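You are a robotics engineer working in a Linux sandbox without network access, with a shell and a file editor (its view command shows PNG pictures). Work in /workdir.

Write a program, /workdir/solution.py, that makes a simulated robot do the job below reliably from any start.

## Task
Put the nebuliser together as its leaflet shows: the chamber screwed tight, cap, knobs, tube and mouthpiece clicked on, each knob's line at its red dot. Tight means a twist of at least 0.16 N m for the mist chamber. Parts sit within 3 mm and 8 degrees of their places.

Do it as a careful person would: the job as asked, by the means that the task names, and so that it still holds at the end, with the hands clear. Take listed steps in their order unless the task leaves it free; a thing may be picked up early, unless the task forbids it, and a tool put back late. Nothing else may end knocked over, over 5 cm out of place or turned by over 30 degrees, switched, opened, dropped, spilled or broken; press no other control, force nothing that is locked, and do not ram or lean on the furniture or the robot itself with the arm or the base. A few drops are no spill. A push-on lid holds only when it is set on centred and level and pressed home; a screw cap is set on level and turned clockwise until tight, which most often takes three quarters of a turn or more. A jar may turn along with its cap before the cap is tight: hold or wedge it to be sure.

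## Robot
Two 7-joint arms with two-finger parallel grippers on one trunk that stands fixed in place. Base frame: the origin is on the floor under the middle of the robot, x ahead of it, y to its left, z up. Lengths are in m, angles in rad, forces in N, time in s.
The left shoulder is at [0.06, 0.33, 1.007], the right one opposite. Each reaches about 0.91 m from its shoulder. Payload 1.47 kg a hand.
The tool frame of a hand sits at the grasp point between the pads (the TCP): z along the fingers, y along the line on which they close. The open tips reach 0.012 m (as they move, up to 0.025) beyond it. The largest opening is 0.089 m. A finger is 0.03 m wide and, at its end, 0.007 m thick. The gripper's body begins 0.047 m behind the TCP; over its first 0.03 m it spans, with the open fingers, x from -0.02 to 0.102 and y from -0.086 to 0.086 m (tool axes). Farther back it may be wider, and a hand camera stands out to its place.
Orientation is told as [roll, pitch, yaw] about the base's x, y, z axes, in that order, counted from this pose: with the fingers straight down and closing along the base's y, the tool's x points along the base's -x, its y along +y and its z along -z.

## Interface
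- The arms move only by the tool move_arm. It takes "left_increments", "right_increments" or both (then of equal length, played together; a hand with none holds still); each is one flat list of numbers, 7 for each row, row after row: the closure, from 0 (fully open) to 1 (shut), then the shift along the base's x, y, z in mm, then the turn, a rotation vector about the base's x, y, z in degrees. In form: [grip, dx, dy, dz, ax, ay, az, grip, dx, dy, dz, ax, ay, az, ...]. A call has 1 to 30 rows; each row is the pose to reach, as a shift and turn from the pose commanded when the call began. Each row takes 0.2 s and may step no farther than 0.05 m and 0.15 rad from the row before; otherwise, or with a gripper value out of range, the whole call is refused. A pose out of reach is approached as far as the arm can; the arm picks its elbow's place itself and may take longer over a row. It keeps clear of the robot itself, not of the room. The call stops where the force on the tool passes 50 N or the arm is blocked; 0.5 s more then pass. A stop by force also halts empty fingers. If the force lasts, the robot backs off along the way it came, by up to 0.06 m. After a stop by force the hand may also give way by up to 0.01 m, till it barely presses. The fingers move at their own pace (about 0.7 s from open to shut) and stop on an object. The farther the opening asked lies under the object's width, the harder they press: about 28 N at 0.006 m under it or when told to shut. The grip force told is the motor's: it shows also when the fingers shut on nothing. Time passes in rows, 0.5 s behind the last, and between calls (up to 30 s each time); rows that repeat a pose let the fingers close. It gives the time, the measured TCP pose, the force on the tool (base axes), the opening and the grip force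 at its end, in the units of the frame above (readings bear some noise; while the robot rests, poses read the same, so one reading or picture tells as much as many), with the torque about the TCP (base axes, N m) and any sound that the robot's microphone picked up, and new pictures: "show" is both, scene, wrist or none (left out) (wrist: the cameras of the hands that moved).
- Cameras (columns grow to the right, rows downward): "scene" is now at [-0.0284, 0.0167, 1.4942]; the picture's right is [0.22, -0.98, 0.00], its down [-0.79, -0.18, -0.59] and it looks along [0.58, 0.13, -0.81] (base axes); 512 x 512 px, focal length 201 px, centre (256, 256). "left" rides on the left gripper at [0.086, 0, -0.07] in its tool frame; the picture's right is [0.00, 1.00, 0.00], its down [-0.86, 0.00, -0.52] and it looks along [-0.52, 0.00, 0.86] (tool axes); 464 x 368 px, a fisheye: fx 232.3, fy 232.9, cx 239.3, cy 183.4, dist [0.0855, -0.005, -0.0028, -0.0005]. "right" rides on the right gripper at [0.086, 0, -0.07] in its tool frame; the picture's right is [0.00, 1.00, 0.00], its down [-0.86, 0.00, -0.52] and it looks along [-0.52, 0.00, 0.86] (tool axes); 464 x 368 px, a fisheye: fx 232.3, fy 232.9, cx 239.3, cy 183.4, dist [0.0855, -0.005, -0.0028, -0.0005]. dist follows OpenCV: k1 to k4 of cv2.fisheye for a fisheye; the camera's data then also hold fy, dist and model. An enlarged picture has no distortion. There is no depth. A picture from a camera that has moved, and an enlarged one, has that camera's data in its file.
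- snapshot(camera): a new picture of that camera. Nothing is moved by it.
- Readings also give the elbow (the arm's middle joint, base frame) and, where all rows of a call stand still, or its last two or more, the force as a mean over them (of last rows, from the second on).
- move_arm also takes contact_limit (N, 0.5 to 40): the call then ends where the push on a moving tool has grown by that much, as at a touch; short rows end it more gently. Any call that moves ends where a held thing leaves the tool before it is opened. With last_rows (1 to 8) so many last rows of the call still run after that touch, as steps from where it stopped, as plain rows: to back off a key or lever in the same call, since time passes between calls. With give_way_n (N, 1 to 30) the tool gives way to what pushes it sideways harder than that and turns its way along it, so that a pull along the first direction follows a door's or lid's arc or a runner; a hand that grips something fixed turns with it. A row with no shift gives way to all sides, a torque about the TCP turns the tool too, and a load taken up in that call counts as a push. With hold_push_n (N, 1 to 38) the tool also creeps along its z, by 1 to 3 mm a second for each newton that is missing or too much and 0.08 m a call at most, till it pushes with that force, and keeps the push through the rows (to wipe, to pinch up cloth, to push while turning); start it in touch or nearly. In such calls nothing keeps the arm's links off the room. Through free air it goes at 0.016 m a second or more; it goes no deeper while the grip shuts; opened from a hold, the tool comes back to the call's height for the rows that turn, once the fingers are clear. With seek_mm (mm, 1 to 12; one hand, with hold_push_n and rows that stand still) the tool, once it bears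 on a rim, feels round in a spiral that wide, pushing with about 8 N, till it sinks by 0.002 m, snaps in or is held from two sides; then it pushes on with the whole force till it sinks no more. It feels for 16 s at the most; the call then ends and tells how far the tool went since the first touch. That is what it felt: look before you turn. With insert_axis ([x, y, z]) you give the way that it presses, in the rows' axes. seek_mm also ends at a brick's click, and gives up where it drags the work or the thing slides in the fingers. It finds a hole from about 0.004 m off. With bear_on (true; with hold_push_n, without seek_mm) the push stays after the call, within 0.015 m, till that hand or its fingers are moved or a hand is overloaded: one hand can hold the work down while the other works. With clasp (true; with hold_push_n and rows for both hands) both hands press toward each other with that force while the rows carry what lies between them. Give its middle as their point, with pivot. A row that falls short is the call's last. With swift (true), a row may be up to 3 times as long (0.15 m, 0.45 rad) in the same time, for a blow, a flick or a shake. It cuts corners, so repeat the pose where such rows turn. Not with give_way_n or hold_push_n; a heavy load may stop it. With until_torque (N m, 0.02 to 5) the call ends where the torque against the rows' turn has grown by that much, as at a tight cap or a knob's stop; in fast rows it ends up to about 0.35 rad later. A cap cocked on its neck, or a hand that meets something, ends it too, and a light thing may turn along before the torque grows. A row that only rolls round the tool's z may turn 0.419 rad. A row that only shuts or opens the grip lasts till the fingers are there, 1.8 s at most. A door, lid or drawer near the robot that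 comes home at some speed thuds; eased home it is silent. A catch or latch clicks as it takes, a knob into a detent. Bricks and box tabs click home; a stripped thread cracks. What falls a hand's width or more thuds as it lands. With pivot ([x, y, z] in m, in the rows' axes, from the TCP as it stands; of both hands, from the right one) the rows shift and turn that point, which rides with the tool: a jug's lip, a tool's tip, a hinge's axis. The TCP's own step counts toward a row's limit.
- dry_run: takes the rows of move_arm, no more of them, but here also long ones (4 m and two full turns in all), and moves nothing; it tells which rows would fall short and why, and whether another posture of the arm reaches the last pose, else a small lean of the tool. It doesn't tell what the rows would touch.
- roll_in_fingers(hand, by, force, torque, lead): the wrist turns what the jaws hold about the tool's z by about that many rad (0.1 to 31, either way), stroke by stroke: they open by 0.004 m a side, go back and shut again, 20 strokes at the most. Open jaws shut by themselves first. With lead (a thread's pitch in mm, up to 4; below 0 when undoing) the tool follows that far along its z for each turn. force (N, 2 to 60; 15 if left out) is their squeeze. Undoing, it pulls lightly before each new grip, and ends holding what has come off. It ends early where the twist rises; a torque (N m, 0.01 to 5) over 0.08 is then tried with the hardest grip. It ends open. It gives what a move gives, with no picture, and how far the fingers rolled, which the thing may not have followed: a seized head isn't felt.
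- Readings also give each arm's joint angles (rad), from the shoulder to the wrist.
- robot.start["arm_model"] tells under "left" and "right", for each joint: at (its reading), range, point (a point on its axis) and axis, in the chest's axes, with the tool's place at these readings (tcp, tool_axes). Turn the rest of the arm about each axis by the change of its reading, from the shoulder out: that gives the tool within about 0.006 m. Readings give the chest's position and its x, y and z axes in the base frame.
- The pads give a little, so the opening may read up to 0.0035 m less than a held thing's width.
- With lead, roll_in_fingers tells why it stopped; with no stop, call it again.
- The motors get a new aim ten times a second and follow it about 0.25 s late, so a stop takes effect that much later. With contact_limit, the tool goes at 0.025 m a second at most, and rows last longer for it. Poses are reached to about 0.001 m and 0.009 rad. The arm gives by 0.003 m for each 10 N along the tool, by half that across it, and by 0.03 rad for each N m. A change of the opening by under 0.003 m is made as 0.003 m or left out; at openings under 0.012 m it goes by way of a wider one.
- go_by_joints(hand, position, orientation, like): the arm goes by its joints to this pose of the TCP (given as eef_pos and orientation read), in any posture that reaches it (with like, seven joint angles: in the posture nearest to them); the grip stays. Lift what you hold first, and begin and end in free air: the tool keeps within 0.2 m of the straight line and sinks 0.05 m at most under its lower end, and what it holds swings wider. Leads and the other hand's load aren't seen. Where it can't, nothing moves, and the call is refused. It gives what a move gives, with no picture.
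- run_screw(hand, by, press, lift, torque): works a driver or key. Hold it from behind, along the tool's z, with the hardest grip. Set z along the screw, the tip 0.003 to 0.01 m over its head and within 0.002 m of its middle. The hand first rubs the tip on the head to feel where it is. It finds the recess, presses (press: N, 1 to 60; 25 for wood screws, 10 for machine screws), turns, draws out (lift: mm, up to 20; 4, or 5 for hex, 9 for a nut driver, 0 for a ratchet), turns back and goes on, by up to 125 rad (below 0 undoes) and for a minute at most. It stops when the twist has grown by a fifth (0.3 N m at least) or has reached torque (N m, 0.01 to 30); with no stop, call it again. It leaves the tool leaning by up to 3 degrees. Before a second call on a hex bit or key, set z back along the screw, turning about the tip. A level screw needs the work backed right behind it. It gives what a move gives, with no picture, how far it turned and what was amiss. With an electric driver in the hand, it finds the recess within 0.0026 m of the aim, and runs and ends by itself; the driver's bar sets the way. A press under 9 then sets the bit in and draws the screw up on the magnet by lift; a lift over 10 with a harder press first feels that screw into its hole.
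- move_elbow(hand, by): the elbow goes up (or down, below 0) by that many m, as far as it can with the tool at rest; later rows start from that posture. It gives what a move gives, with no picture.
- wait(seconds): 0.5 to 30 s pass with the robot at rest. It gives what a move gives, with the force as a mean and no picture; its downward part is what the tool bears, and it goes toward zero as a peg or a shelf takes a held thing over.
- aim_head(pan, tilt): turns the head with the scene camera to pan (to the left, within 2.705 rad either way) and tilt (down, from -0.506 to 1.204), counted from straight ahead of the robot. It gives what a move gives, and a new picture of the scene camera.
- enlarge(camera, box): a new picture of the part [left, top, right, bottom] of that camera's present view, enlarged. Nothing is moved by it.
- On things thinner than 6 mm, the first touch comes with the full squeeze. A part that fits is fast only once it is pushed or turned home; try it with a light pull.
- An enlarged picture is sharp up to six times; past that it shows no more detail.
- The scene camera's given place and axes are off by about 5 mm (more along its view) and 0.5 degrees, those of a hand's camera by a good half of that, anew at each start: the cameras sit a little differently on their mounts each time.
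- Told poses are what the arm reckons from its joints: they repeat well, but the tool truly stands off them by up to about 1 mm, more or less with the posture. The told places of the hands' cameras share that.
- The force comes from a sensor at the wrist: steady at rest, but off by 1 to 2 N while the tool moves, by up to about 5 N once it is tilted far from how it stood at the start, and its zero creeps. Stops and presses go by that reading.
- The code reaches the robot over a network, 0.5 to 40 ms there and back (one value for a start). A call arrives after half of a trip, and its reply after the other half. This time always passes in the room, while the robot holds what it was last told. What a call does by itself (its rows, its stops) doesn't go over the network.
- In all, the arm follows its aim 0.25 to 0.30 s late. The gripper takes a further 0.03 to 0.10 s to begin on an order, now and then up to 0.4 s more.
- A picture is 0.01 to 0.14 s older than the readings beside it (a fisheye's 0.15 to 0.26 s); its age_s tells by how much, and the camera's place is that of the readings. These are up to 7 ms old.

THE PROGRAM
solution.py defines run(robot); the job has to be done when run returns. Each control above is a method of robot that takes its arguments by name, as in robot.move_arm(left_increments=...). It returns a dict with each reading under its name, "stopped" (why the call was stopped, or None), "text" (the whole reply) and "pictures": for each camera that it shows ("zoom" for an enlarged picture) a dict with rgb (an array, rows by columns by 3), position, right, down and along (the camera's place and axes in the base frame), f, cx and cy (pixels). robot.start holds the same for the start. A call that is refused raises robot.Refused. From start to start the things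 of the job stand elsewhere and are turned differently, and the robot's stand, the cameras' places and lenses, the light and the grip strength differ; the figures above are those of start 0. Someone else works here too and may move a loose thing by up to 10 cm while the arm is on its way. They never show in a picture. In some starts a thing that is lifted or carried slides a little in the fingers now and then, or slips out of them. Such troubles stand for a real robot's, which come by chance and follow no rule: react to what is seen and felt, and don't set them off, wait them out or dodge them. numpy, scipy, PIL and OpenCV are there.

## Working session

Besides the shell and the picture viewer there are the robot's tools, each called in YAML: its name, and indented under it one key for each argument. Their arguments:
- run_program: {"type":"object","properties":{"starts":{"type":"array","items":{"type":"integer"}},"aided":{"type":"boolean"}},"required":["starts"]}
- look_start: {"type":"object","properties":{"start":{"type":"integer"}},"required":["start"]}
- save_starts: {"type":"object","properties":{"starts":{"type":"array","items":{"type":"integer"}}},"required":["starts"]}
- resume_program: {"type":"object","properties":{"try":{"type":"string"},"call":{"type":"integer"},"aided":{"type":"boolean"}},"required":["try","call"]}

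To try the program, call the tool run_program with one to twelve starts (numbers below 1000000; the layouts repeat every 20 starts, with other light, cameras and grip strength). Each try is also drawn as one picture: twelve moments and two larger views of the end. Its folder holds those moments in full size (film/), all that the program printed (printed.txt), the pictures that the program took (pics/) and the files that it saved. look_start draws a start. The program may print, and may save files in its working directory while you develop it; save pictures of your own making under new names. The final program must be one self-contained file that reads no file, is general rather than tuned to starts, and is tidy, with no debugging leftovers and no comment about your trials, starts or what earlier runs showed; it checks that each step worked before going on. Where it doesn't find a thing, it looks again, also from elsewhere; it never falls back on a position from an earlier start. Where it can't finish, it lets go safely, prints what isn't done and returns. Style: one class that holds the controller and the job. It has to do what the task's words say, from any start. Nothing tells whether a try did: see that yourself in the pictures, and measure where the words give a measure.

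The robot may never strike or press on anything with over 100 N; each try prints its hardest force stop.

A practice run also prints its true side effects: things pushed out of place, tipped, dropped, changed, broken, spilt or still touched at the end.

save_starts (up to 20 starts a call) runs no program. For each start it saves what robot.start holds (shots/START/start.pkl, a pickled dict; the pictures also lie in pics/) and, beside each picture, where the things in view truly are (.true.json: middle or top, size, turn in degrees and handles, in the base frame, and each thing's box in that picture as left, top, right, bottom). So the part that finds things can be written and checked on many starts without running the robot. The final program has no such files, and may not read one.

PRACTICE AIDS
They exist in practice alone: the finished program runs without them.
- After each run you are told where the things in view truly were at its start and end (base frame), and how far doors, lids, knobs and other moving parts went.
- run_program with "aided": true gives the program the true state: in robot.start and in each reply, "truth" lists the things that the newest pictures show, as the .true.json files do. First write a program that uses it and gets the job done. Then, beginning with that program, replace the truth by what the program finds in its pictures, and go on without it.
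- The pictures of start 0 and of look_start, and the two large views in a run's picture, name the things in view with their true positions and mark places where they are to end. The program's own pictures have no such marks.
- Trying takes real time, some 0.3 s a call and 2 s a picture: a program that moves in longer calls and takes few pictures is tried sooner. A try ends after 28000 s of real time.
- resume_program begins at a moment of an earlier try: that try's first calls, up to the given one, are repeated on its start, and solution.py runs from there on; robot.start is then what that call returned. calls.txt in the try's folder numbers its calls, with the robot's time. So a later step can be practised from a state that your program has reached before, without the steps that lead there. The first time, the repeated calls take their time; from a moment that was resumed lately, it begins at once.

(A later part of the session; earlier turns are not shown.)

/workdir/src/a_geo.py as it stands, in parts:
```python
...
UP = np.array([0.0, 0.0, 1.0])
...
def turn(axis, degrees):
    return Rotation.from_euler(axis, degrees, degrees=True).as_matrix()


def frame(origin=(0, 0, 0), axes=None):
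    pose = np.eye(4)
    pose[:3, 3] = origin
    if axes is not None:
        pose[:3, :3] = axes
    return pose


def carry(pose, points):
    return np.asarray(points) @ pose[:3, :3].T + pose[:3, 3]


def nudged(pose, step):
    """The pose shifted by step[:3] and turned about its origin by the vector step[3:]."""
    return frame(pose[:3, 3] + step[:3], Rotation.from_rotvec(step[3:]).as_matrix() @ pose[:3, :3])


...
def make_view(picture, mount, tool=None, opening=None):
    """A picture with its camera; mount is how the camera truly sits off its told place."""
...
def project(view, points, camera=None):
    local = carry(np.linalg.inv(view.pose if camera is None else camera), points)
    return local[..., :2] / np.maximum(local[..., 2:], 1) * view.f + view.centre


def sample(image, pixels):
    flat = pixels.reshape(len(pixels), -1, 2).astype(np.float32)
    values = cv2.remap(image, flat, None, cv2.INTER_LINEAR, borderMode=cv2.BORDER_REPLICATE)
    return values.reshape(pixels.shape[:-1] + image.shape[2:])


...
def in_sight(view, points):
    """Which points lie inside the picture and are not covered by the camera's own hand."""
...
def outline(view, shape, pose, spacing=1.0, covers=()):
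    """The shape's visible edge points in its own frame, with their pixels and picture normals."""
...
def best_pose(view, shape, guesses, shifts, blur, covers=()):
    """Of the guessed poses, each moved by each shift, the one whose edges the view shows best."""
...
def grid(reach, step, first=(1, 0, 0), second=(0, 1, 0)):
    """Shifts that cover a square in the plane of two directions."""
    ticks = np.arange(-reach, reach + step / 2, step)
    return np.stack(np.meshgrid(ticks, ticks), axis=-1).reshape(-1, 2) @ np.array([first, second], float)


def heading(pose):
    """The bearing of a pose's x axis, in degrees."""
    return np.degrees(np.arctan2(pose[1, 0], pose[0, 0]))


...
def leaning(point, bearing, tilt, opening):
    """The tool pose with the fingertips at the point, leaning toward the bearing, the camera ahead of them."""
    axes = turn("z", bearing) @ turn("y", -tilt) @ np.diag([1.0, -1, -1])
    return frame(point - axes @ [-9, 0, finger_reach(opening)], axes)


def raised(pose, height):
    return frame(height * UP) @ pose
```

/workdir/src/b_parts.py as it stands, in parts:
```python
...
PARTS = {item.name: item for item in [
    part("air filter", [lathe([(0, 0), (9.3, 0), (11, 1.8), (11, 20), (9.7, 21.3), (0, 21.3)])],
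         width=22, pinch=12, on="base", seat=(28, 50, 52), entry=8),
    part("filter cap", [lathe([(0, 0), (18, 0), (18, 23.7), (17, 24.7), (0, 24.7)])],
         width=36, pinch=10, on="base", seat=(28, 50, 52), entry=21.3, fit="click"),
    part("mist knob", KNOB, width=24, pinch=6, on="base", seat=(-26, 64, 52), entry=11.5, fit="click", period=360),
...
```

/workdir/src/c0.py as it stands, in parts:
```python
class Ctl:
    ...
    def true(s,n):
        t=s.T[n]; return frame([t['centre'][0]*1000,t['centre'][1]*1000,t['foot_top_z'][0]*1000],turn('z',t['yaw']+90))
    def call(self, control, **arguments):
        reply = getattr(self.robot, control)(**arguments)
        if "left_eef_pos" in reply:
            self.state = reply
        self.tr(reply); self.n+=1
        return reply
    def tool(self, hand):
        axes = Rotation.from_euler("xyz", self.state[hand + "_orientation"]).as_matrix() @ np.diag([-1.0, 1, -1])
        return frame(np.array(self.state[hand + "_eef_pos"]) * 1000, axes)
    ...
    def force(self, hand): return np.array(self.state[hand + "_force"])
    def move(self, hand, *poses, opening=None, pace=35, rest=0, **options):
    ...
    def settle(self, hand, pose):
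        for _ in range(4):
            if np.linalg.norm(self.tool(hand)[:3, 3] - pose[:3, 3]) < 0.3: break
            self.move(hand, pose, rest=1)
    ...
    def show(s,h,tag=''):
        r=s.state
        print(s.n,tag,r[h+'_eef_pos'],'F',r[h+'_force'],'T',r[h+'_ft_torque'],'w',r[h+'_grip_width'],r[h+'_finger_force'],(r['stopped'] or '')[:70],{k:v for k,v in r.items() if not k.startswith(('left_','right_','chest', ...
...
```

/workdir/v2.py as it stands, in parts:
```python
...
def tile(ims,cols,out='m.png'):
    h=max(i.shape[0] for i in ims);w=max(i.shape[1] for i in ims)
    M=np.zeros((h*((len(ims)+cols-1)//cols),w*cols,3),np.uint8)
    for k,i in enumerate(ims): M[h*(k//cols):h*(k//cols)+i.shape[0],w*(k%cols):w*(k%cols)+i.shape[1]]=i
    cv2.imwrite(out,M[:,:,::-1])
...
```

```bash
cd /workdir; cat > e5.py <<'E'
def run(robot):
    c=Ctl(robot); h='left'; c.opening[h]=50
    hold=np.array([[0.887852748849759, 0.07617979735870946, 0.453777627075545, -24.38043745201901], [0.08458377854022821, -0.9964147771227764, 0.0017822287242496159, 0], [0.4522865029688416, 0.036799869643164146, -0.8911131739720055, 52.9959915241721], [0.0, 0.0, 0.0, 1.0]])
    def tr(*ns):
        c.call('snapshot',camera='left'); return [(n[-5:],c.T[n]['centre'],c.T[n]['yaw'],c.T[n]['tilt']) for n in ns]
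    t0=c.tool(h)
    t=frame((-.7,.8,0))@t0
    c.move(h,raised(t,2)); c.settle(h,raised(t,2)); f0=c.force(h); T0=np.array(c.state[h+'_ft_torque'])
    c.move(h,raised(t,-30),pace=2,contact_limit=3); c.show(h,'touch'); print(np.round(c.tool(h)[:3,3]-t0[:3,3],2),tr('mist chamber'))
    rad=turn('z',-30)[:,0]
    def bear(n):
        f=c.force(h)-f0; c.move(h,nudged(c.tool(h),np.r_[-(n-f[2])*(UP+.37*rad)+.15*f*[1,1,0],(n-f[2])*.0018*np.cross(UP,rad)]),rest=1)
    def twist():
        r=(c.tool(h)[:3,3]-(c.tool(h)@hold)[:3,3])/1000
        return round(c.state[h+'_ft_torque'][2]-T0[2]+np.cross(r,c.force(h)-f0)[2],3)
    done=False
    for k in range(16):
        bear(6 if k<2 else 3)
        ctr=(c.tool(h)@hold)[:3,3]
        t=c.tool(h)
        r=c.move(h,*[frame(ctr)@frame(axes=turn('z',-a))@frame(-ctr)@t for a in np.arange(1,17)*5],until_torque=0.16)
        c.show(h,'turn %.0f tw %s foot %s'%(heading(c.tool(h)),twist(),np.round((c.tool(h)@hold)[:3,3],1)))
        if k%3==0: print(tr('mist chamber','nebuliser base'))
        if r['stopped'] or twist()>.3: done=True; break
        bear(0); ctr=(c.tool(h)@hold)[:3,3]
        c.move(h,opening=72)
        c.move(h,*[leaning(ctr+35*UP,a,27,60) for a in np.linspace(heading(c.tool(h)),10,13)[1:]])
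        c.move(h,opening=50)
    print(tr('mist chamber','nebuliser base'))
    for j in range(22):
        t=c.tool(h); c.move(h,frame(ctr)@frame(axes=turn('z',-2))@frame(-ctr)@t,rest=2)
        c.show(h,'more %.1f tw %s'%(heading(c.tool(h)),twist()))
        if j%3==2: print(tr('mist chamber','nebuliser base'))
        if twist()>.8: break
E
cat src/a_geo.py src/b_parts.py src/c0.py e5.py > solution.py
```

```text
(no output)
```

resume_program:
  try: "007_start0"
  call: 254
  aided: true

```text
start 0: the program ran to its end; ended at 462 s after 76 calls; force stops 0; side effects: neb chamber is still touched; picture: runs/009_start0/film.png
truly, at the start (base frame, m): nebuliser base middle [0.679, 0.019, 0.785], turned -90.0 degrees; cup holder ring middle [0.585, 0.169, 0.758], turned -90.0 degrees; medicine cup middle [0.586, 0.254, 0.766], turned -90.0 degrees; green baffle middle [0.67, 0.169, 0.773], turned -90.0 degrees; air filter middle [0.668, -0.131, 0.761], turned -90.0 degrees; mist chamber middle [0.691, 0.253, 0.791], turned -90.0 degrees; ribbed tube middle [0.755, 0.173, 0.782], turned -90.0 degrees; mouthpiece middle [0.748, -0.132, 0.775], turned -90.0 degrees; filter cap middle [0.668, -0.201, 0.763], turned -90.0 degrees; mist knob middle [0.588, -0.131, 0.759], turned -90.0 degrees; timer knob middle [0.588, -0.201, 0.759], turned -90.0 degrees; plaster pack middle [0.565, 0.42, 0.748], turned -87.0 degrees; folded green t-shirt middle [0.661, -0.425, 0.771], turned -89.0 degrees; folded green t-shirt middle [0.66, -0.434, 0.75], turned -91.0 degrees; nebuliser parts board middle [0.669, 0.019, 0.751], turned -90.0 degrees; gauze pack middle [0.64, 0.415, 0.748], turned -94.0 degrees
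truly, at the end (base frame, m): nebuliser base middle [0.684, 0.02, 0.785], turned -97.0 degrees; mist chamber middle [0.678, -0.024, 0.843], turned -98.0 degrees; ribbed tube middle [0.755, 0.173, 0.782], turned -90.0 degrees; mouthpiece middle [0.748, -0.132, 0.775], turned -90.0 degrees; filter cap middle [0.718, 0.066, 0.816], turned -98.0 degrees; mist knob middle [0.666, 0.087, 0.812], turned -97.0 degrees; timer knob middle [0.661, 0.041, 0.812], turned -98.0 degrees; nebuliser parts board middle [0.669, 0.019, 0.751], turned -90.0 degrees; folded green t-shirt middle [0.661, -0.425, 0.771], turned -89.0 degrees; folded green t-shirt middle [0.66, -0.434, 0.75], turned -91.0 degrees; nebuliser leaflet middle [0.996, 0.136, 0.873], turned -89.0 degrees; purple dish middle [0.87, -0.515, 0.751], turned -90.0 degrees; green t-shirt middle [0.964, -0.289, 0.777], its own corners (two of the hem, then the upper outer ends) [[0.884, -0.289, 0.742], [0.958, -0.278, 0.741], [1.013, -0.383, 0.741], [0.91, -0.207, 0.741]], the middle of its top edge [1.048, -0.303, 0.745], 19% lying open
F [1.6, -1.9, 0.8] T [0.09, 0.0, 0.09] w 0.0595 23.8  
28 turn -70 tw 0.082 foot [678.7 -26.1 808.4] [0.6783, -0.0241, 0.8667] F [-1.7, -0.2, 3.1] T [-0.01, 0.23, 0.08] w 0.0602 26.2  
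[('amber', [0.679, -0.026, 0.848], -52.0, 0), (' base', [0.679, 0.019, 0.785], -90.0, 0)]
35 turn -70 tw 0.085 foot [678.9 -26.6 807.6] [0.6781, -0.024, 0.8659] F [2.3, -2.5, 1.1] T [-0.01, 0.01, 0.09] w 0.0602 24.9  
41 turn -70 tw 0.099 foot [679.2 -26.4 807.4] [0.6782, -0.0244, 0.8657] F [0.8, -1.4, 2.0] T [0.13, -0.05, 0.1] w 0.0595 24.6  
47 turn -70 tw 0.109 foot [678.6 -26.  806.3] [0.6778, -0.0239, 0.8646] F [0.2, -0.4, 2.0] T [0.0, 0.23, 0.11] w 0.0605 26.2  
[('amber', [0.679, -0.026, 0.845], 68.0, 0), (' base', [0.679, 0.019, 0.785], -90.0, 0)]
54 turn -70 tw 0.107 foot [679.  -27.  805.7] [0.6782, -0.0247, 0.864] F [2.1, -3.3, 2.0] T [0.12, -0.05, 0.11] w 0.0592 23.7  
60 turn -56 tw -0.174 foot [679.2 -26.8 805.4] [0.6779, -0.0249, 0.8637] F [1.6, 0.3, -0.1] T [-0.04, -0.04, -0.17] w 0.0605 26.8 stopped in row 15 (left hand): the torque grew by the amount asked; th 
[('amber', [0.679, -0.026, 0.844], -80.0, 0), (' base', [0.679, 0.019, 0.785], -90.0, 0)]
62 more -57.2 tw 0.291 [0.678, -0.0248, 0.8636] F [-0.7, -0.5, 0.3] T [0.04, -0.06, 0.29] w 0.0605 27.1  
63 more -59.3 tw 0.321 [0.678, -0.0248, 0.8636] F [-1.1, -0.2, 0.0] T [-0.01, -0.11, 0.32] w 0.0605 27.2  
64 more -61.3 tw 0.313 [0.6781, -0.0248, 0.8636] F [-1.7, -0.5, -0.3] T [0.03, -0.09, 0.31] w 0.0605 27.2  
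[('amber', [0.679, -0.026, 0.844], -85.0, 0), (' base', [0.679, 0.019, 0.785], -90.0, 0)]
66 more -63.3 tw 0.353 [0.6781, -0.0248, 0.8636] F [-1.8, -0.5, 0.2] T [0.03, -0.13, 0.35] w 0.0605 27.2  
67 more -65.3 tw 0.344 [0.6782, -0.0247, 0.8636] F [-1.9, -0.9, -0.2] T [0.02, -0.08, 0.34] w 0.0605 27.5  
68 more -67.3 tw 0.414 [0.6782, -0.0247, 0.8636] F [-2.2, -0.5, -0.2] T [0.0, -0.11, 0.41] w 0.0605 26.7  
[('amber', [0.679, -0.026, 0.843], -91.0, 0), (' base', [0.679, 0.019, 0.785], -90.0, 0)]
70 more -68.6 tw 0.755 [0.6782, -0.024, 0.8636] F [-3.0, 0.6, 0.0] T [0.04, -0.1, 0.75] w 0.0605 26.9  
71 more -70.5 tw 0.676 [0.6777, -0.0236, 0.8636] F [-4.3, 1.8, -0.3] T [0.07, -0.11, 0.67] w 0.0605 27.4  
72 more -72.4 tw 0.74 [0.6782, -0.0229, 0.8638] F [-1.4, 2.1, -0.2] T [0.01, -0.08, 0.74] w 0.0605 27.1  
[('amber', [0.679, -0.024, 0.843], -96.0, 0), (' base', [0.683, 0.021, 0.785], -95.0, 0)]
74 more -74.4 tw 0.805 [0.678, -0.023, 0.8638] F [-3.6, 2.7, 0.1] T [0.17, -0.06, 0.8] w 0.0605 27.3
```

```bash
cd /workdir; D=$(ls -d runs/* | tail -1); echo $D; sed 's/stopped in row/STOP/' $D/printed.txt | head -28| cut -c1-170
```

```text
runs/009_start0
6 touch [0.6774, -0.0259, 0.8695] F [1.8, -0.8, 0.0] T [0.02, -0.07, 0.01] w 0.0602 22.8 STOP 12 (left hand): the force on the tool changed by as muc 
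[ -0.2   1.  -17.7] [('amber', [0.679, -0.026, 0.851], -91.0, 0)]
9 turn -75 tw 0.095 foot [678.7 -26.8 810.6] [0.678, -0.0245, 0.8689] F [2.6, -2.6, 4.1] T [-0.16, 0.25, 0.1] w 0.0602 23.1  
[('amber', [0.679, -0.026, 0.851], -171.0, 0), (' base', [0.679, 0.019, 0.785], -90.0, 0)]
16 turn -70 tw 0.1 foot [678.9 -26.3 809.9] [0.6781, -0.0241, 0.8682] F [-0.2, -1.0, 5.3] T [-0.12, 0.32, 0.1] w 0.0605 25.6  
22 turn -70 tw 0.086 foot [678.6 -26.2 808.9] [0.678, -0.0239, 0.8672] F [1.6, -1.9, 0.8] T [0.09, 0.0, 0.09] w 0.0595 23.8  
28 turn -70 tw 0.082 foot [678.7 -26.1 808.4] [0.6783, -0.0241, 0.8667] F [-1.7, -0.2, 3.1] T [-0.01, 0.23, 0.08] w 0.0602 26.2  
[('amber', [0.679, -0.026, 0.848], -52.0, 0), (' base', [0.679, 0.019, 0.785], -90.0, 0)]
35 turn -70 tw 0.085 foot [678.9 -26.6 807.6] [0.6781, -0.024, 0.8659] F [2.3, -2.5, 1.1] T [-0.01, 0.01, 0.09] w 0.0602 24.9  
41 turn -70 tw 0.099 foot [679.2 -26.4 807.4] [0.6782, -0.0244, 0.8657] F [0.8, -1.4, 2.0] T [0.13, -0.05, 0.1] w 0.0595 24.6  
47 turn -70 tw 0.109 foot [678.6 -26.  806.3] [0.6778, -0.0239, 0.8646] F [0.2, -0.4, 2.0] T [0.0, 0.23, 0.11] w 0.0605 26.2  
[('amber', [0.679, -0.026, 0.845], 68.0, 0), (' base', [0.679, 0.019, 0.785], -90.0, 0)]
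54 turn -70 tw 0.107 foot [679.  -27.  805.7] [0.6782, -0.0247, 0.864] F [2.1, -3.3, 2.0] T [0.12, -0.05, 0.11] w 0.0592 23.7  
60 turn -56 tw -0.174 foot [679.2 -26.8 805.4] [0.6779, -0.0249, 0.8637] F [1.6, 0.3, -0.1] T [-0.04, -0.04, -0.17] w 0.0605 26.8 STOP 15 (left hand): the torque grew by 
[('amber', [0.679, -0.026, 0.844], -80.0, 0), (' base', [0.679, 0.019, 0.785], -90.0, 0)]
62 more -57.2 tw 0.291 [0.678, -0.0248, 0.8636] F [-0.7, -0.5, 0.3] T [0.04, -0.06, 0.29] w 0.0605 27.1  
63 more -59.3 tw 0.321 [0.678, -0.0248, 0.8636] F [-1.1, -0.2, 0.0] T [-0.01, -0.11, 0.32] w 0.0605 27.2  
64 more -61.3 tw 0.313 [0.6781, -0.0248, 0.8636] F [-1.7, -0.5, -0.3] T [0.03, -0.09, 0.31] w 0.0605 27.2  
[('amber', [0.679, -0.026, 0.844], -85.0, 0), (' base', [0.679, 0.019, 0.785], -90.0, 0)]
66 more -63.3 tw 0.353 [0.6781, -0.0248, 0.8636] F [-1.8, -0.5, 0.2] T [0.03, -0.13, 0.35] w 0.0605 27.2  
67 more -65.3 tw 0.344 [0.6782, -0.0247, 0.8636] F [-1.9, -0.9, -0.2] T [0.02, -0.08, 0.34] w 0.0605 27.5  
68 more -67.3 tw 0.414 [0.6782, -0.0247, 0.8636] F [-2.2, -0.5, -0.2] T [0.0, -0.11, 0.41] w 0.0605 26.7  
[('amber', [0.679, -0.026, 0.843], -91.0, 0), (' base', [0.679, 0.019, 0.785], -90.0, 0)]
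70 more -68.6 tw 0.755 [0.6782, -0.024, 0.8636] F [-3.0, 0.6, 0.0] T [0.04, -0.1, 0.75] w 0.0605 26.9  
71 more -70.5 tw 0.676 [0.6777, -0.0236, 0.8636] F [-4.3, 1.8, -0.3] T [0.07, -0.11, 0.67] w 0.0605 27.4  
72 more -72.4 tw 0.74 [0.6782, -0.0229, 0.8638] F [-1.4, 2.1, -0.2] T [0.01, -0.08, 0.74] w 0.0605 27.1  
[('amber', [0.679, -0.024, 0.843], -96.0, 0), (' base', [0.683, 0.021, 0.785], -95.0, 0)]
74 more -74.4 tw 0.805 [0.678, -0.023, 0.8638] F [-3.6, 2.7, 0.1] T [0.17, -0.06, 0.8] w 0.0605 27.3  
```

```bash
cd /workdir; cat > e6.py <<'E'
import pickle
def run(robot):
    c=Ctl(robot); log={}
    for h,sg in(('left',1),('right',-1)):
        p=leaning(np.array([550,380*sg,960.]),0,20,89)
        c.call('go_by_joints',hand=h,position=(p[:3,3]/1000).tolist(),orientation=Rotation.from_matrix(p[:3,:3]@np.diag([-1.,1,-1])).as_euler('xyz').tolist(),like=[0,0,0,2.0,0,0.8,0])
        print(c.state[h+'_joint angles'],end=' ')
    log['wide']=c.call('aim_head',pan=0,tilt=0.8)['pictures']['scene']
    v=make_view(log['wide'],np.eye(4)); base=c.true('nebuliser base')
    def z(P,size):
        l,t=(project(v,P)-size/2).astype(int).tolist(); return c.call('enlarge',camera='scene',box=[l,t,l+size,t+size])['pictures']['zoom']
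    log['zooms']=[z(carry(base,p),86) for p in([0,0,30],[0,170,20],[0,-170,20],[300,100,120])]
    log['wrist']=[]
    for h,sg in(('left',1),('right',-1)):
        c.move(h,leaning(carry(base,[-70,160*sg,190]),0,25,89),rest=2)
        log['wrist'].append((c.call('enlarge',camera=h,box=[74,18,404,348])['pictures']['zoom'],c.tool(h)))
    log['T']={n:c.true(n) for n in c.T if 'foot_top_z' in c.T[n]}
    pickle.dump(log,open('survey.pkl','wb'))
E
cat src/a_geo.py src/b_parts.py src/c0.py e6.py > solution.py
```

```text
(no output)
```

run_program:
  starts: [1,3,5,10,11,12,16,19]
  aided: true

```text
start 1: the program ran to its end; ended at 13 s after 11 calls; force stops 0; side effects: none; picture: runs/010_start1/film.png
truly, at the start (base frame, m): nebuliser base middle [0.684, 0.032, 0.785], turned -91.0 degrees; cup holder ring middle [0.59, 0.183, 0.758], turned -91.0 degrees; medicine cup middle [0.591, 0.268, 0.766], turned -91.0 degrees; green baffle middle [0.675, 0.182, 0.773], turned -91.0 degrees; air filter middle [0.672, -0.118, 0.761], turned -91.0 degrees; mist chamber middle [0.696, 0.267, 0.791], turned -91.0 degrees; ribbed tube middle [0.76, 0.186, 0.782], turned -91.0 degrees; mouthpiece middle [0.752, -0.118, 0.775], turned -91.0 degrees; filter cap middle [0.672, -0.188, 0.763], turned -91.0 degrees; mist knob middle [0.592, -0.117, 0.759], turned -91.0 degrees; timer knob middle [0.592, -0.187, 0.759], turned -91.0 degrees; plaster pack middle [0.565, 0.42, 0.748], turned -87.0 degrees; nebuliser parts board middle [0.674, 0.032, 0.751], turned -91.0 degrees; folded green t-shirt middle [0.661, -0.425, 0.771], turned -89.0 degrees; gauze pack middle [0.64, 0.415, 0.748], turned -94.0 degrees; folded green t-shirt middle [0.66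, -0.434, 0.75], turned -91.0 degrees
truly, at the end (base frame, m): nebuliser base middle [0.684, 0.032, 0.785], turned -91.0 degrees; cup holder ring middle [0.59, 0.183, 0.758], turned -91.0 degrees; medicine cup middle [0.591, 0.268, 0.766], turned -91.0 degrees; green baffle middle [0.675, 0.182, 0.773], turned -91.0 degrees; air filter middle [0.672, -0.118, 0.761], turned -91.0 degrees; mist chamber middle [0.696, 0.267, 0.791], turned -91.0 degrees; ribbed tube middle [0.76, 0.186, 0.782], turned -91.0 degrees; mouthpiece middle [0.752, -0.118, 0.775], turned -91.0 degrees; filter cap middle [0.672, -0.188, 0.763], turned -91.0 degrees; mist knob middle [0.592, -0.117, 0.759], turned -91.0 degrees; timer knob middle [0.592, -0.187, 0.759], turned -91.0 degrees; nebuliser parts board middle [0.674, 0.032, 0.751], turned -91.0 degrees; gauze pack middle [0.64, 0.415, 0.748], turned -94.0 degrees; plaster pack middle [0.565, 0.42, 0.748], turned -87.0 degrees; ointment pack middle [0.715, 0.42, 0.748], turned -88.0 degrees; wipe pack middle [0.79, 0.415, 0.748], turned -92.0 degrees
[-0.091, -0.131, -0.021, 2.285, 0.059, 0.644, -0.155] [-0.122, -0.133, 0.009, 2.286, 0.066, 0.644, -0.157]

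start 3: the program ran to its end; ended at 15 s after 11 calls; force stops 0; side effects: none; picture: runs/010_start3/film.png
truly, at the start (base frame, m): nebuliser base middle [0.696, 0.025, 0.785], turned -87.0 degrees; cup holder ring middle [0.593, 0.17, 0.758], turned -87.0 degrees; medicine cup middle [0.589, 0.255, 0.766], turned -87.0 degrees; green baffle middle [0.678, 0.175, 0.773], turned -87.0 degrees; air filter middle [0.694, -0.125, 0.761], turned -87.0 degrees; mist chamber middle [0.694, 0.261, 0.791], turned -87.0 degrees; ribbed tube middle [0.763, 0.184, 0.782], turned -87.0 degrees; mouthpiece middle [0.773, -0.121, 0.775], turned -87.0 degrees; filter cap middle [0.697, -0.195, 0.763], turned -87.0 degrees; mist knob middle [0.614, -0.129, 0.759], turned -87.0 degrees; timer knob middle [0.617, -0.199, 0.759], turned -87.0 degrees; plaster pack middle [0.565, 0.42, 0.748], turned -87.0 degrees; gauze pack middle [0.64, 0.415, 0.748], turned -94.0 degrees; ointment pack middle [0.715, 0.42, 0.748], turned -88.0 degrees
truly, at the end (base frame, m): nebuliser base middle [0.696, 0.025, 0.785], turned -87.0 degrees; cup holder ring middle [0.593, 0.17, 0.758], turned -87.0 degrees; medicine cup middle [0.589, 0.255, 0.766], turned -87.0 degrees; green baffle middle [0.678, 0.175, 0.773], turned -87.0 degrees; air filter middle [0.694, -0.125, 0.761], turned -87.0 degrees; mist chamber middle [0.694, 0.261, 0.791], turned -87.0 degrees; ribbed tube middle [0.763, 0.184, 0.782], turned -87.0 degrees; mouthpiece middle [0.773, -0.121, 0.775], turned -87.0 degrees; filter cap middle [0.697, -0.195, 0.763], turned -87.0 degrees; mist knob middle [0.614, -0.129, 0.759], turned -87.0 degrees; timer knob middle [0.617, -0.199, 0.759], turned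 -87.0 degrees; nebuliser parts board middle [0.686, 0.025, 0.751], turned -87.0 degrees; gauze pack middle [0.64, 0.415, 0.748], turned -94.0 degrees; plaster pack middle [0.565, 0.42, 0.748], turned -87.0 degrees; ointment pack middle [0.715, 0.42, 0.748], turned -88.0 degrees; folded green t-shirt middle [0.661, -0.425, 0.771], turned -89.0 degrees
[-0.147, -0.133, 0.037, 2.285, 0.065, 0.646, -0.155] [-0.141, -0.136, 0.028, 2.285, 0.068, 0.649, -0.162]

start 5: the program ran to its end; ended at 13 s after 11 calls; force stops 0; side effects: none; picture: runs/010_start5/film.png
truly, at the start (base frame, m): nebuliser base middle [0.69, 0.043, 0.785], turned -86.0 degrees; cup holder ring middle [0.586, 0.187, 0.758], turned -86.0 degrees; medicine cup middle [0.58, 0.271, 0.766], turned -86.0 degrees; green baffle middle [0.671, 0.192, 0.773], turned -86.0 degrees; air filter middle [0.69, -0.107, 0.761], turned -86.0 degrees; mist chamber middle [0.685, 0.278, 0.791], turned -86.0 degrees; ribbed tube middle [0.755, 0.203, 0.782], turned -86.0 degrees; mouthpiece middle [0.77, -0.102, 0.775], turned -86.0 degrees; filter cap middle [0.695, -0.177, 0.763], turned -86.0 degrees; mist knob middle [0.61, -0.112, 0.759], turned -86.0 degrees; timer knob middle [0.615, -0.182, 0.759], turned -86.0 degrees; nebuliser parts board middle [0.68, 0.042, 0.751], turned -86.0 degrees; plaster pack middle [0.565, 0.42, 0.748], turned -87.0 degrees; folded green t-shirt middle [0.661, -0.425, 0.771], turned -89.0 degrees
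truly, at the end (base frame, m): nebuliser base middle [0.69, 0.043, 0.785], turned -86.0 degrees; cup holder ring middle [0.586, 0.187, 0.758], turned -86.0 degrees; medicine cup middle [0.58, 0.271, 0.766], turned -86.0 degrees; green baffle middle [0.671, 0.192, 0.773], turned -86.0 degrees; air filter middle [0.69, -0.107, 0.761], turned -86.0 degrees; mist chamber middle [0.685, 0.278, 0.791], turned -86.0 degrees; ribbed tube middle [0.755, 0.203, 0.782], turned -86.0 degrees; mouthpiece middle [0.77, -0.102, 0.775], turned -86.0 degrees; filter cap middle [0.695, -0.177, 0.763], turned -86.0 degrees; mist knob middle [0.61, -0.112, 0.759], turned -86.0 degrees; timer knob middle [0.615, -0.182, 0.759], turned -86.0 degrees; nebuliser parts board middle [0.68, 0.042, 0.751], turned -86.0 degrees; gauze pack middle [0.64, 0.415, 0.748], turned -94.0 degrees; plaster pack middle [0.565, 0.42, 0.748], turned -87.0 degrees; ointment pack middle [0.715, 0.42, 0.748], turned -88.0 degrees; wipe pack middle [0.79, 0.415, 0.748], turned -92.0 degrees
[-0.075, -0.136, -0.037, 2.288, 0.054, 0.642, -0.147] [-0.093, -0.136, -0.019, 2.288, 0.063, 0.641, -0.159]

start 10: the program ran to its end; ended at 13 s after 11 calls; force stops 0; side effects: none; picture: runs/010_start10/film.png
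truly, at the start (base frame, m): nebuliser base middle [0.698, 0.036, 0.785], turned -88.0 degrees; cup holder ring middle [0.598, 0.183, 0.758], turned -88.0 degrees; medicine cup middle [0.595, 0.268, 0.766], turned -88.0 degrees; green baffle middle [0.683, 0.186, 0.773], turned -88.0 degrees; air filter middle [0.693, -0.114, 0.761], turned -88.0 degrees; mist chamber middle [0.7, 0.272, 0.791], turned -88.0 degrees; ribbed tube middle [0.768, 0.194, 0.782], turned -88.0 degrees; mouthpiece middle [0.773, -0.111, 0.775], turned -88.0 degrees; filter cap middle [0.695, -0.184, 0.763], turned -88.0 degrees; mist knob middle [0.613, -0.116, 0.759], turned -88.0 degrees; timer knob middle [0.615, -0.186, 0.759], turned -88.0 degrees; plaster pack middle [0.565, 0.42, 0.748], turned -87.0 degrees; folded green t-shirt middle [0.661, -0.425, 0.771], turned -89.0 degrees
truly, at the end (base frame, m): nebuliser base middle [0.698, 0.036, 0.785], turned -88.0 degrees; cup holder ring middle [0.598, 0.183, 0.758], turned -88.0 degrees; medicine cup middle [0.595, 0.268, 0.766], turned -88.0 degrees; green baffle middle [0.683, 0.186, 0.773], turned -88.0 degrees; air filter middle [0.693, -0.114, 0.761], turned -88.0 degrees; mist chamber middle [0.7, 0.272, 0.791], turned -88.0 degrees; ribbed tube middle [0.768, 0.194, 0.782], turned -88.0 degrees; mouthpiece middle [0.773, -0.111, 0.775], turned -88.0 degrees; filter cap middle [0.695, -0.184, 0.763], turned -88.0 degrees; mist knob middle [0.613, -0.116, 0.759], turned -88.0 degrees; timer knob middle [0.615, -0.186, 0.759], turned -88.0 degrees; nebuliser parts board middle [0.688, 0.036, 0.751], turned -88.0 degrees; gauze pack middle [0.64, 0.415, 0.748], turned -94.0 degrees; plaster pack middle [0.565, 0.42,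 0.748], turned -87.0 degrees; ointment pack middle [0.715, 0.42, 0.748], turned -88.0 degrees; wipe pack middle [0.79, 0.415, 0.748], turned -92.0 degrees
[-0.244, -0.134, 0.127, 2.286, 0.096, 0.648, -0.183] [-0.126, -0.129, 0.012, 2.281, 0.063, 0.648, -0.154]

start 11: the program ran to its end; ended at 13 s after 11 calls; force stops 0; side effects: none; picture: runs/010_start11/film.png
truly, at the start (base frame, m): nebuliser base middle [0.7, 0.044, 0.785], turned -87.0 degrees; cup holder ring middle [0.598, 0.19, 0.758], turned -87.0 degrees; medicine cup middle [0.594, 0.275, 0.766], turned -87.0 degrees; green baffle middle [0.683, 0.194, 0.773], turned -87.0 degrees; air filter middle [0.697, -0.106, 0.761], turned -87.0 degrees; mist chamber middle [0.699, 0.28, 0.791], turned -87.0 degrees; ribbed tube middle [0.768, 0.203, 0.782], turned -87.0 degrees; mouthpiece middle [0.777, -0.102, 0.775], turned -87.0 degrees; filter cap middle [0.7, -0.176, 0.763], turned -87.0 degrees; mist knob middle [0.617, -0.109, 0.759], turned -87.0 degrees; timer knob middle [0.62, -0.179, 0.759], turned -87.0 degrees; plaster pack middle [0.565, 0.42, 0.748], turned -87.0 degrees; gauze pack middle [0.64, 0.415, 0.748], turned -94.0 degrees; nebuliser parts board middle [0.69, 0.044, 0.751], turned -87.0 degrees; ointment pack middle [0.715, 0.42, 0.748], turned -88.0 degrees; folded green t-shirt middle [0.661, -0.425, 0.771], turned -89.0 degrees
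truly, at the end (base frame, m): nebuliser base middle [0.7, 0.044, 0.785], turned -87.0 degrees; cup holder ring middle [0.598, 0.19, 0.758], turned -87.0 degrees; medicine cup middle [0.594, 0.275, 0.766], turned -87.0 degrees; green baffle middle [0.683, 0.194, 0.773], turned -87.0 degrees; air filter middle [0.697, -0.106, 0.761], turned -87.0 degrees; mist chamber middle [0.699, 0.28, 0.791], turned -87.0 degrees; ribbed tube middle [0.768, 0.203, 0.782], turned -87.0 degrees; mouthpiece middle [0.777, -0.102, 0.775], turned -87.0 degrees; filter cap middle [0.7, -0.176, 0.763], turned -87.0 degrees; mist knob middle [0.617, -0.109, 0.759], turned -87.0 degrees; timer knob middle [0.62, -0.179, 0.759], turned -87.0 degrees; nebuliser parts board middle [0.69, 0.044, 0.751], turned -87.0 degrees; gauze pack middle [0.64, 0.415, 0.748], turned -94.0 degrees; plaster pack middle [0.565, 0.42, 0.748], turned -87.0 degrees; ointment pack middle [0.715, 0.42, 0.748], turned -88.0 degrees; wipe pack middle [0.79, 0.415, 0.748], turned -92.0 degrees
[-0.134, -0.134, 0.021, 2.286, 0.072, 0.646, -0.166] [-0.11, -0.134, -0.003, 2.29, 0.065, 0.639, -0.159]

start 12: the program ran to its end; ended at 13 s after 11 calls; force stops 0; side effects: none; picture: runs/010_start12/film.png
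truly, at the start (base frame, m): nebuliser base middle [0.683, 0.027, 0.785], turned -88.0 degrees; cup holder ring middle [0.582, 0.172, 0.758], turned -88.0 degrees; medicine cup middle [0.578, 0.257, 0.766], turned -88.0 degrees; green baffle middle [0.667, 0.176, 0.773], turned -88.0 degrees; air filter middle [0.679, -0.124, 0.761], turned -88.0 degrees; mist chamber middle [0.683, 0.262, 0.791], turned -88.0 degrees; ribbed tube middle [0.751, 0.185, 0.782], turned -88.0 degrees; mouthpiece middle [0.759, -0.12, 0.775], turned -88.0 degrees; filter cap middle [0.682, -0.194, 0.763], turned -88.0 degrees; mist knob middle [0.599, -0.127, 0.759], turned -88.0 degrees; timer knob middle [0.602, -0.197, 0.759], turned -88.0 degrees; plaster pack middle [0.565, 0.42, 0.748], turned -87.0 degrees; nebuliser parts board middle [0.673, 0.026, 0.751], turned -88.0 degrees; gauze pack middle [0.64, 0.415, 0.748], turned -94.0 degrees
truly, at the end (base frame, m): nebuliser base middle [0.683, 0.027, 0.785], turned -88.0 degrees; cup holder ring middle [0.582, 0.172, 0.758], turned -88.0 degrees; medicine cup middle [0.578, 0.257, 0.766], turned -88.0 degrees; green baffle middle [0.667, 0.176, 0.773], turned -88.0 degrees; air filter middle [0.679, -0.124, 0.761], turned -88.0 degrees; mist chamber middle [0.683, 0.262, 0.791], turned -88.0 degrees; ribbed tube middle [0.751, 0.185, 0.782], turned -88.0 degrees; mouthpiece middle [0.759, -0.12, 0.775], turned -88.0 degrees; filter cap middle [0.682, -0.194, 0.763], turned -88.0 degrees; mist knob middle [0.599, -0.127, 0.759], turned -88.0 degrees; timer knob middle [0.602, -0.197, 0.759], turned -88.0 degrees; nebuliser parts board middle [0.673, 0.026, 0.751], turned -88.0 degrees; gauze pack middle [0.64, 0.415,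 0.748], turned -94.0 degrees; plaster pack middle [0.565, 0.42, 0.748], turned -87.0 degrees; ointment pack middle [0.715, 0.42, 0.748], turned -88.0 degrees; folded green t-shirt middle [0.661, -0.425, 0.771], turned -89.0 degrees
[-0.101, -0.134, -0.01, 2.29, 0.063, 0.637, -0.154] [-0.117, -0.131, 0.003, 2.281, 0.065, 0.649, -0.155]

start 16: the program ran to its end; ended at 13 s after 11 calls; force stops 0; side effects: none; picture: runs/010_start16/film.png
truly, at the start (base frame, m): nebuliser base middle [0.678, 0.025, 0.785], turned -92.0 degrees; cup holder ring middle [0.589, 0.178, 0.758], turned -92.0 degrees; medicine cup middle [0.592, 0.263, 0.766], turned -92.0 degrees; green baffle middle [0.674, 0.175, 0.773], turned -92.0 degrees; air filter middle [0.663, -0.125, 0.761], turned -92.0 degrees; mist chamber middle [0.696, 0.259, 0.791], turned -92.0 degrees; ribbed tube middle [0.759, 0.177, 0.782], turned -92.0 degrees; mouthpiece middle [0.743, -0.128, 0.775], turned -92.0 degrees; filter cap middle [0.661, -0.195, 0.763], turned -92.0 degrees; mist knob middle [0.583, -0.122, 0.759], turned -92.0 degrees; timer knob middle [0.581, -0.192, 0.759], turned -92.0 degrees; plaster pack middle [0.565, 0.42, 0.748], turned -87.0 degrees; gauze pack middle [0.64, 0.415, 0.748], turned -94.0 degrees; nebuliser parts board middle [0.668, 0.025, 0.751], turned -92.0 degrees; ointment pack middle [0.715, 0.42, 0.748], turned -88.0 degrees
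truly, at the end (base frame, m): nebuliser base middle [0.678, 0.025, 0.785], turned -92.0 degrees; cup holder ring middle [0.589, 0.178, 0.758], turned -92.0 degrees; medicine cup middle [0.592, 0.263, 0.766], turned -92.0 degrees; green baffle middle [0.674, 0.175, 0.773], turned -92.0 degrees; air filter middle [0.663, -0.125, 0.761], turned -92.0 degrees; mist chamber middle [0.696, 0.259, 0.791], turned -92.0 degrees; ribbed tube middle [0.759, 0.177, 0.782], turned -92.0 degrees; mouthpiece middle [0.743, -0.128, 0.775], turned -92.0 degrees; filter cap middle [0.661, -0.195, 0.763], turned -92.0 degrees; mist knob middle [0.583, -0.122, 0.759], turned -92.0 degrees; timer knob middle [0.581, -0.192, 0.759], turned -92.0 degrees; nebuliser parts board middle [0.668, 0.025, 0.751], turned -92.0 degrees; gauze pack middle [0.64, 0.415, 0.748], turned -94.0 degrees; plaster pack middle [0.565, 0.42, 0.748], turned -87.0 degrees; ointment pack middle [0.715, 0.42, 0.748], turned -88.0 degrees; folded green t-shirt middle [0.661, -0.425, 0.771], turned -89.0 degrees
[-0.099, -0.134, -0.01, 2.286, 0.058, 0.646, -0.154] [-0.136, -0.136, 0.024, 2.292, 0.065, 0.639, -0.155]

start 19: the program ran to its end; ended at 13 s after 11 calls; force stops 0; side effects: none; picture: runs/010_start19/film.png
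truly, at the start (base frame, m): nebuliser base middle [0.683, 0.039, 0.785], turned -89.0 degrees; cup holder ring middle [0.586, 0.188, 0.758], turned -89.0 degrees; medicine cup middle [0.585, 0.273, 0.766], turned -89.0 degrees; green baffle middle [0.671, 0.189, 0.773], turned -89.0 degrees; air filter middle [0.676, -0.111, 0.761], turned -89.0 degrees; mist chamber middle [0.69, 0.274, 0.791], turned -89.0 degrees; ribbed tube middle [0.756, 0.195, 0.782], turned -89.0 degrees; mouthpiece middle [0.756, -0.11, 0.775], turned -89.0 degrees; filter cap middle [0.677, -0.181, 0.763], turned -89.0 degrees; mist knob middle [0.596, -0.112, 0.759], turned -89.0 degrees; timer knob middle [0.597, -0.182, 0.759], turned -89.0 degrees; nebuliser parts board middle [0.673, 0.039, 0.751], turned -89.0 degrees; plaster pack middle [0.565, 0.42, 0.748], turned -87.0 degrees
truly, at the end (base frame, m): nebuliser base middle [0.683, 0.039, 0.785], turned -89.0 degrees; cup holder ring middle [0.586, 0.188, 0.758], turned -89.0 degrees; medicine cup middle [0.585, 0.273, 0.766], turned -89.0 degrees; green baffle middle [0.671, 0.189, 0.773], turned -89.0 degrees; air filter middle [0.676, -0.111, 0.761], turned -89.0 degrees; mist chamber middle [0.69, 0.274, 0.791], turned -89.0 degrees; ribbed tube middle [0.756, 0.195, 0.782], turned -89.0 degrees; mouthpiece middle [0.756, -0.11, 0.775], turned -89.0 degrees; filter cap middle [0.677, -0.181, 0.763], turned -89.0 degrees; mist knob middle [0.596, -0.112, 0.759], turned -89.0 degrees; timer knob middle [0.597, -0.182, 0.759], turned -89.0 degrees; nebuliser parts board middle [0.673, 0.039, 0.751], turned -89.0 degrees; gauze pack middle [0.64, 0.415, 0.748], turned -94.0 degrees; plaster pack middle [0.565, 0.42,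 0.748], turned -87.0 degrees; ointment pack middle [0.715, 0.42, 0.748], turned -88.0 degrees; wipe pack middle [0.79, 0.415, 0.748], turned -92.0 degrees
[-0.045, -0.136, -0.063, 2.292, 0.044, 0.639, -0.138] [-0.108, -0.134, -0.005, 2.286, 0.063, 0.644, -0.155]
```

```bash
cd /workdir; cat > s1.py <<'E'
exec(open('src/a_geo.py').read()+open('src/b_parts.py').read())
import pickle,glob
from v2 import tile
np.set_printoptions(precision=2,suppress=True,linewidth=150)
ims=[];col={n:[] for n in PARTS}
for f in sorted(glob.glob('runs/*/survey.pkl')):
    d=pickle.load(open(f,'rb')); ims.append(cv2.resize(d['zooms'][3]['rgb'],(380,380),interpolation=cv2.INTER_AREA)[50:330])
    for k,p in enumerate(d['zooms'][1:3]+[w[0] for w in d['wrist']]):
        v=make_view(p,np.eye(4)); B=d['T']['nebuliser base']
        g=carry(B,grid(130,10)*[1,2,1]); g=g[in_sight(v,g)]; board=np.median(sample(v.rgb,project(v,g)),0)
        if k%2==0: print(board,end='')
        for n,P in PARTS.items():
            if not in_sight(v,d['T'][n][None,:3,3])[0] or (d['T'][n][1,3]>20)!=(k%2==0): continue
            pose,sc=best_pose(v,P.shape,[d['T'][n]],grid(24,1),1.)
            px=outline(v,P.shape,pose)[1]; m=np.zeros(v.rgb.shape[:2],np.uint8); cv2.fillConvexPoly(m,cv2.convexHull(px.astype(np.int32)),1)
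            L=np.log((v.rgb[cv2.erode(m,np.ones((5,5)))>0]+8)/(board+8)); q=np.c_[L[:,0]-L[:,1],L[:,2]-L[:,1],L.max(1)]
            col[n].append(np.r_[np.median(q,0),np.percentile(q[:,2],[15,85]),sc])
print()
for n,c in col.items(): print('%16s'%n,np.mean(c,0),np.std(c,0),len(c))
tile(ims+[cv2.resize(p['rgb'],(380,380),interpolation=cv2.INTER_AREA)[50:330] for p in d['zooms'][1:3]+[w[0] for w in d['wrist']]],4)
E
python3 s1.py
```

```text
[66.71 72.11 74.82][65.68 70.79 72.29][66.08 67.32 71.5 ][67.65 71.98 76.37][63.13 69.83 76.42][67.11 73.58 76.25][67.02 67.95 65.04][73.7  76.95 74.27][71.38 71.15 71.41][72.67 74.55 73.95][58.43 62.53 66.27][64.67 69.84 72.41][54.9  62.   66.63][55.62 58.81 59.6 ][60.07 63.05 61.9 ][49.7  58.3  61.35]
      air filter [ 0.17 -0.72  0.75  0.57  0.82  0.79] [0.   0.04 0.05 0.2  0.02 0.07] 16
      filter cap [-0.87 -0.04  0.18 -0.08  0.27  0.74] [0.05 0.   0.08 0.14 0.02 0.04] 16
       mist knob [-0.48  0.49  0.53  0.29  0.56  0.63] [0.03 0.01 0.02 0.19 0.02 0.05] 16
      timer knob [ 0.05 -0.03  0.42  0.13  0.47  0.56] [0.   0.   0.02 0.18 0.05 0.03] 16
 cup holder ring [ 0.76 -0.74  0.32 -0.55  0.87  0.81] [0.03 0.13 0.24 0.07 0.05 0.03] 16
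    medicine cup [ 0.07 -0.08  0.63 -0.23  0.82  0.7 ] [0.01 0.01 0.12 0.1  0.04 0.05] 16
    green baffle [-0.53 -0.51  0.17 -0.06  0.26  0.7 ] [0.02 0.02 0.04 0.2  0.06 0.05] 16
    mist chamber [-0.08  0.05  0.65  0.47  0.73  0.66] [0.01 0.01 0.09 0.11 0.09 0.04] 16
     ribbed tube [-0.23  0.14  0.3  -0.01  0.57  0.65] [0.02 0.01 0.12 0.14 0.1  0.05] 16
      mouthpiece [ 0.05 -0.06  0.7   0.25  0.91  0.68] [0.01 0.01 0.05 0.2  0.09 0.04] 16
```

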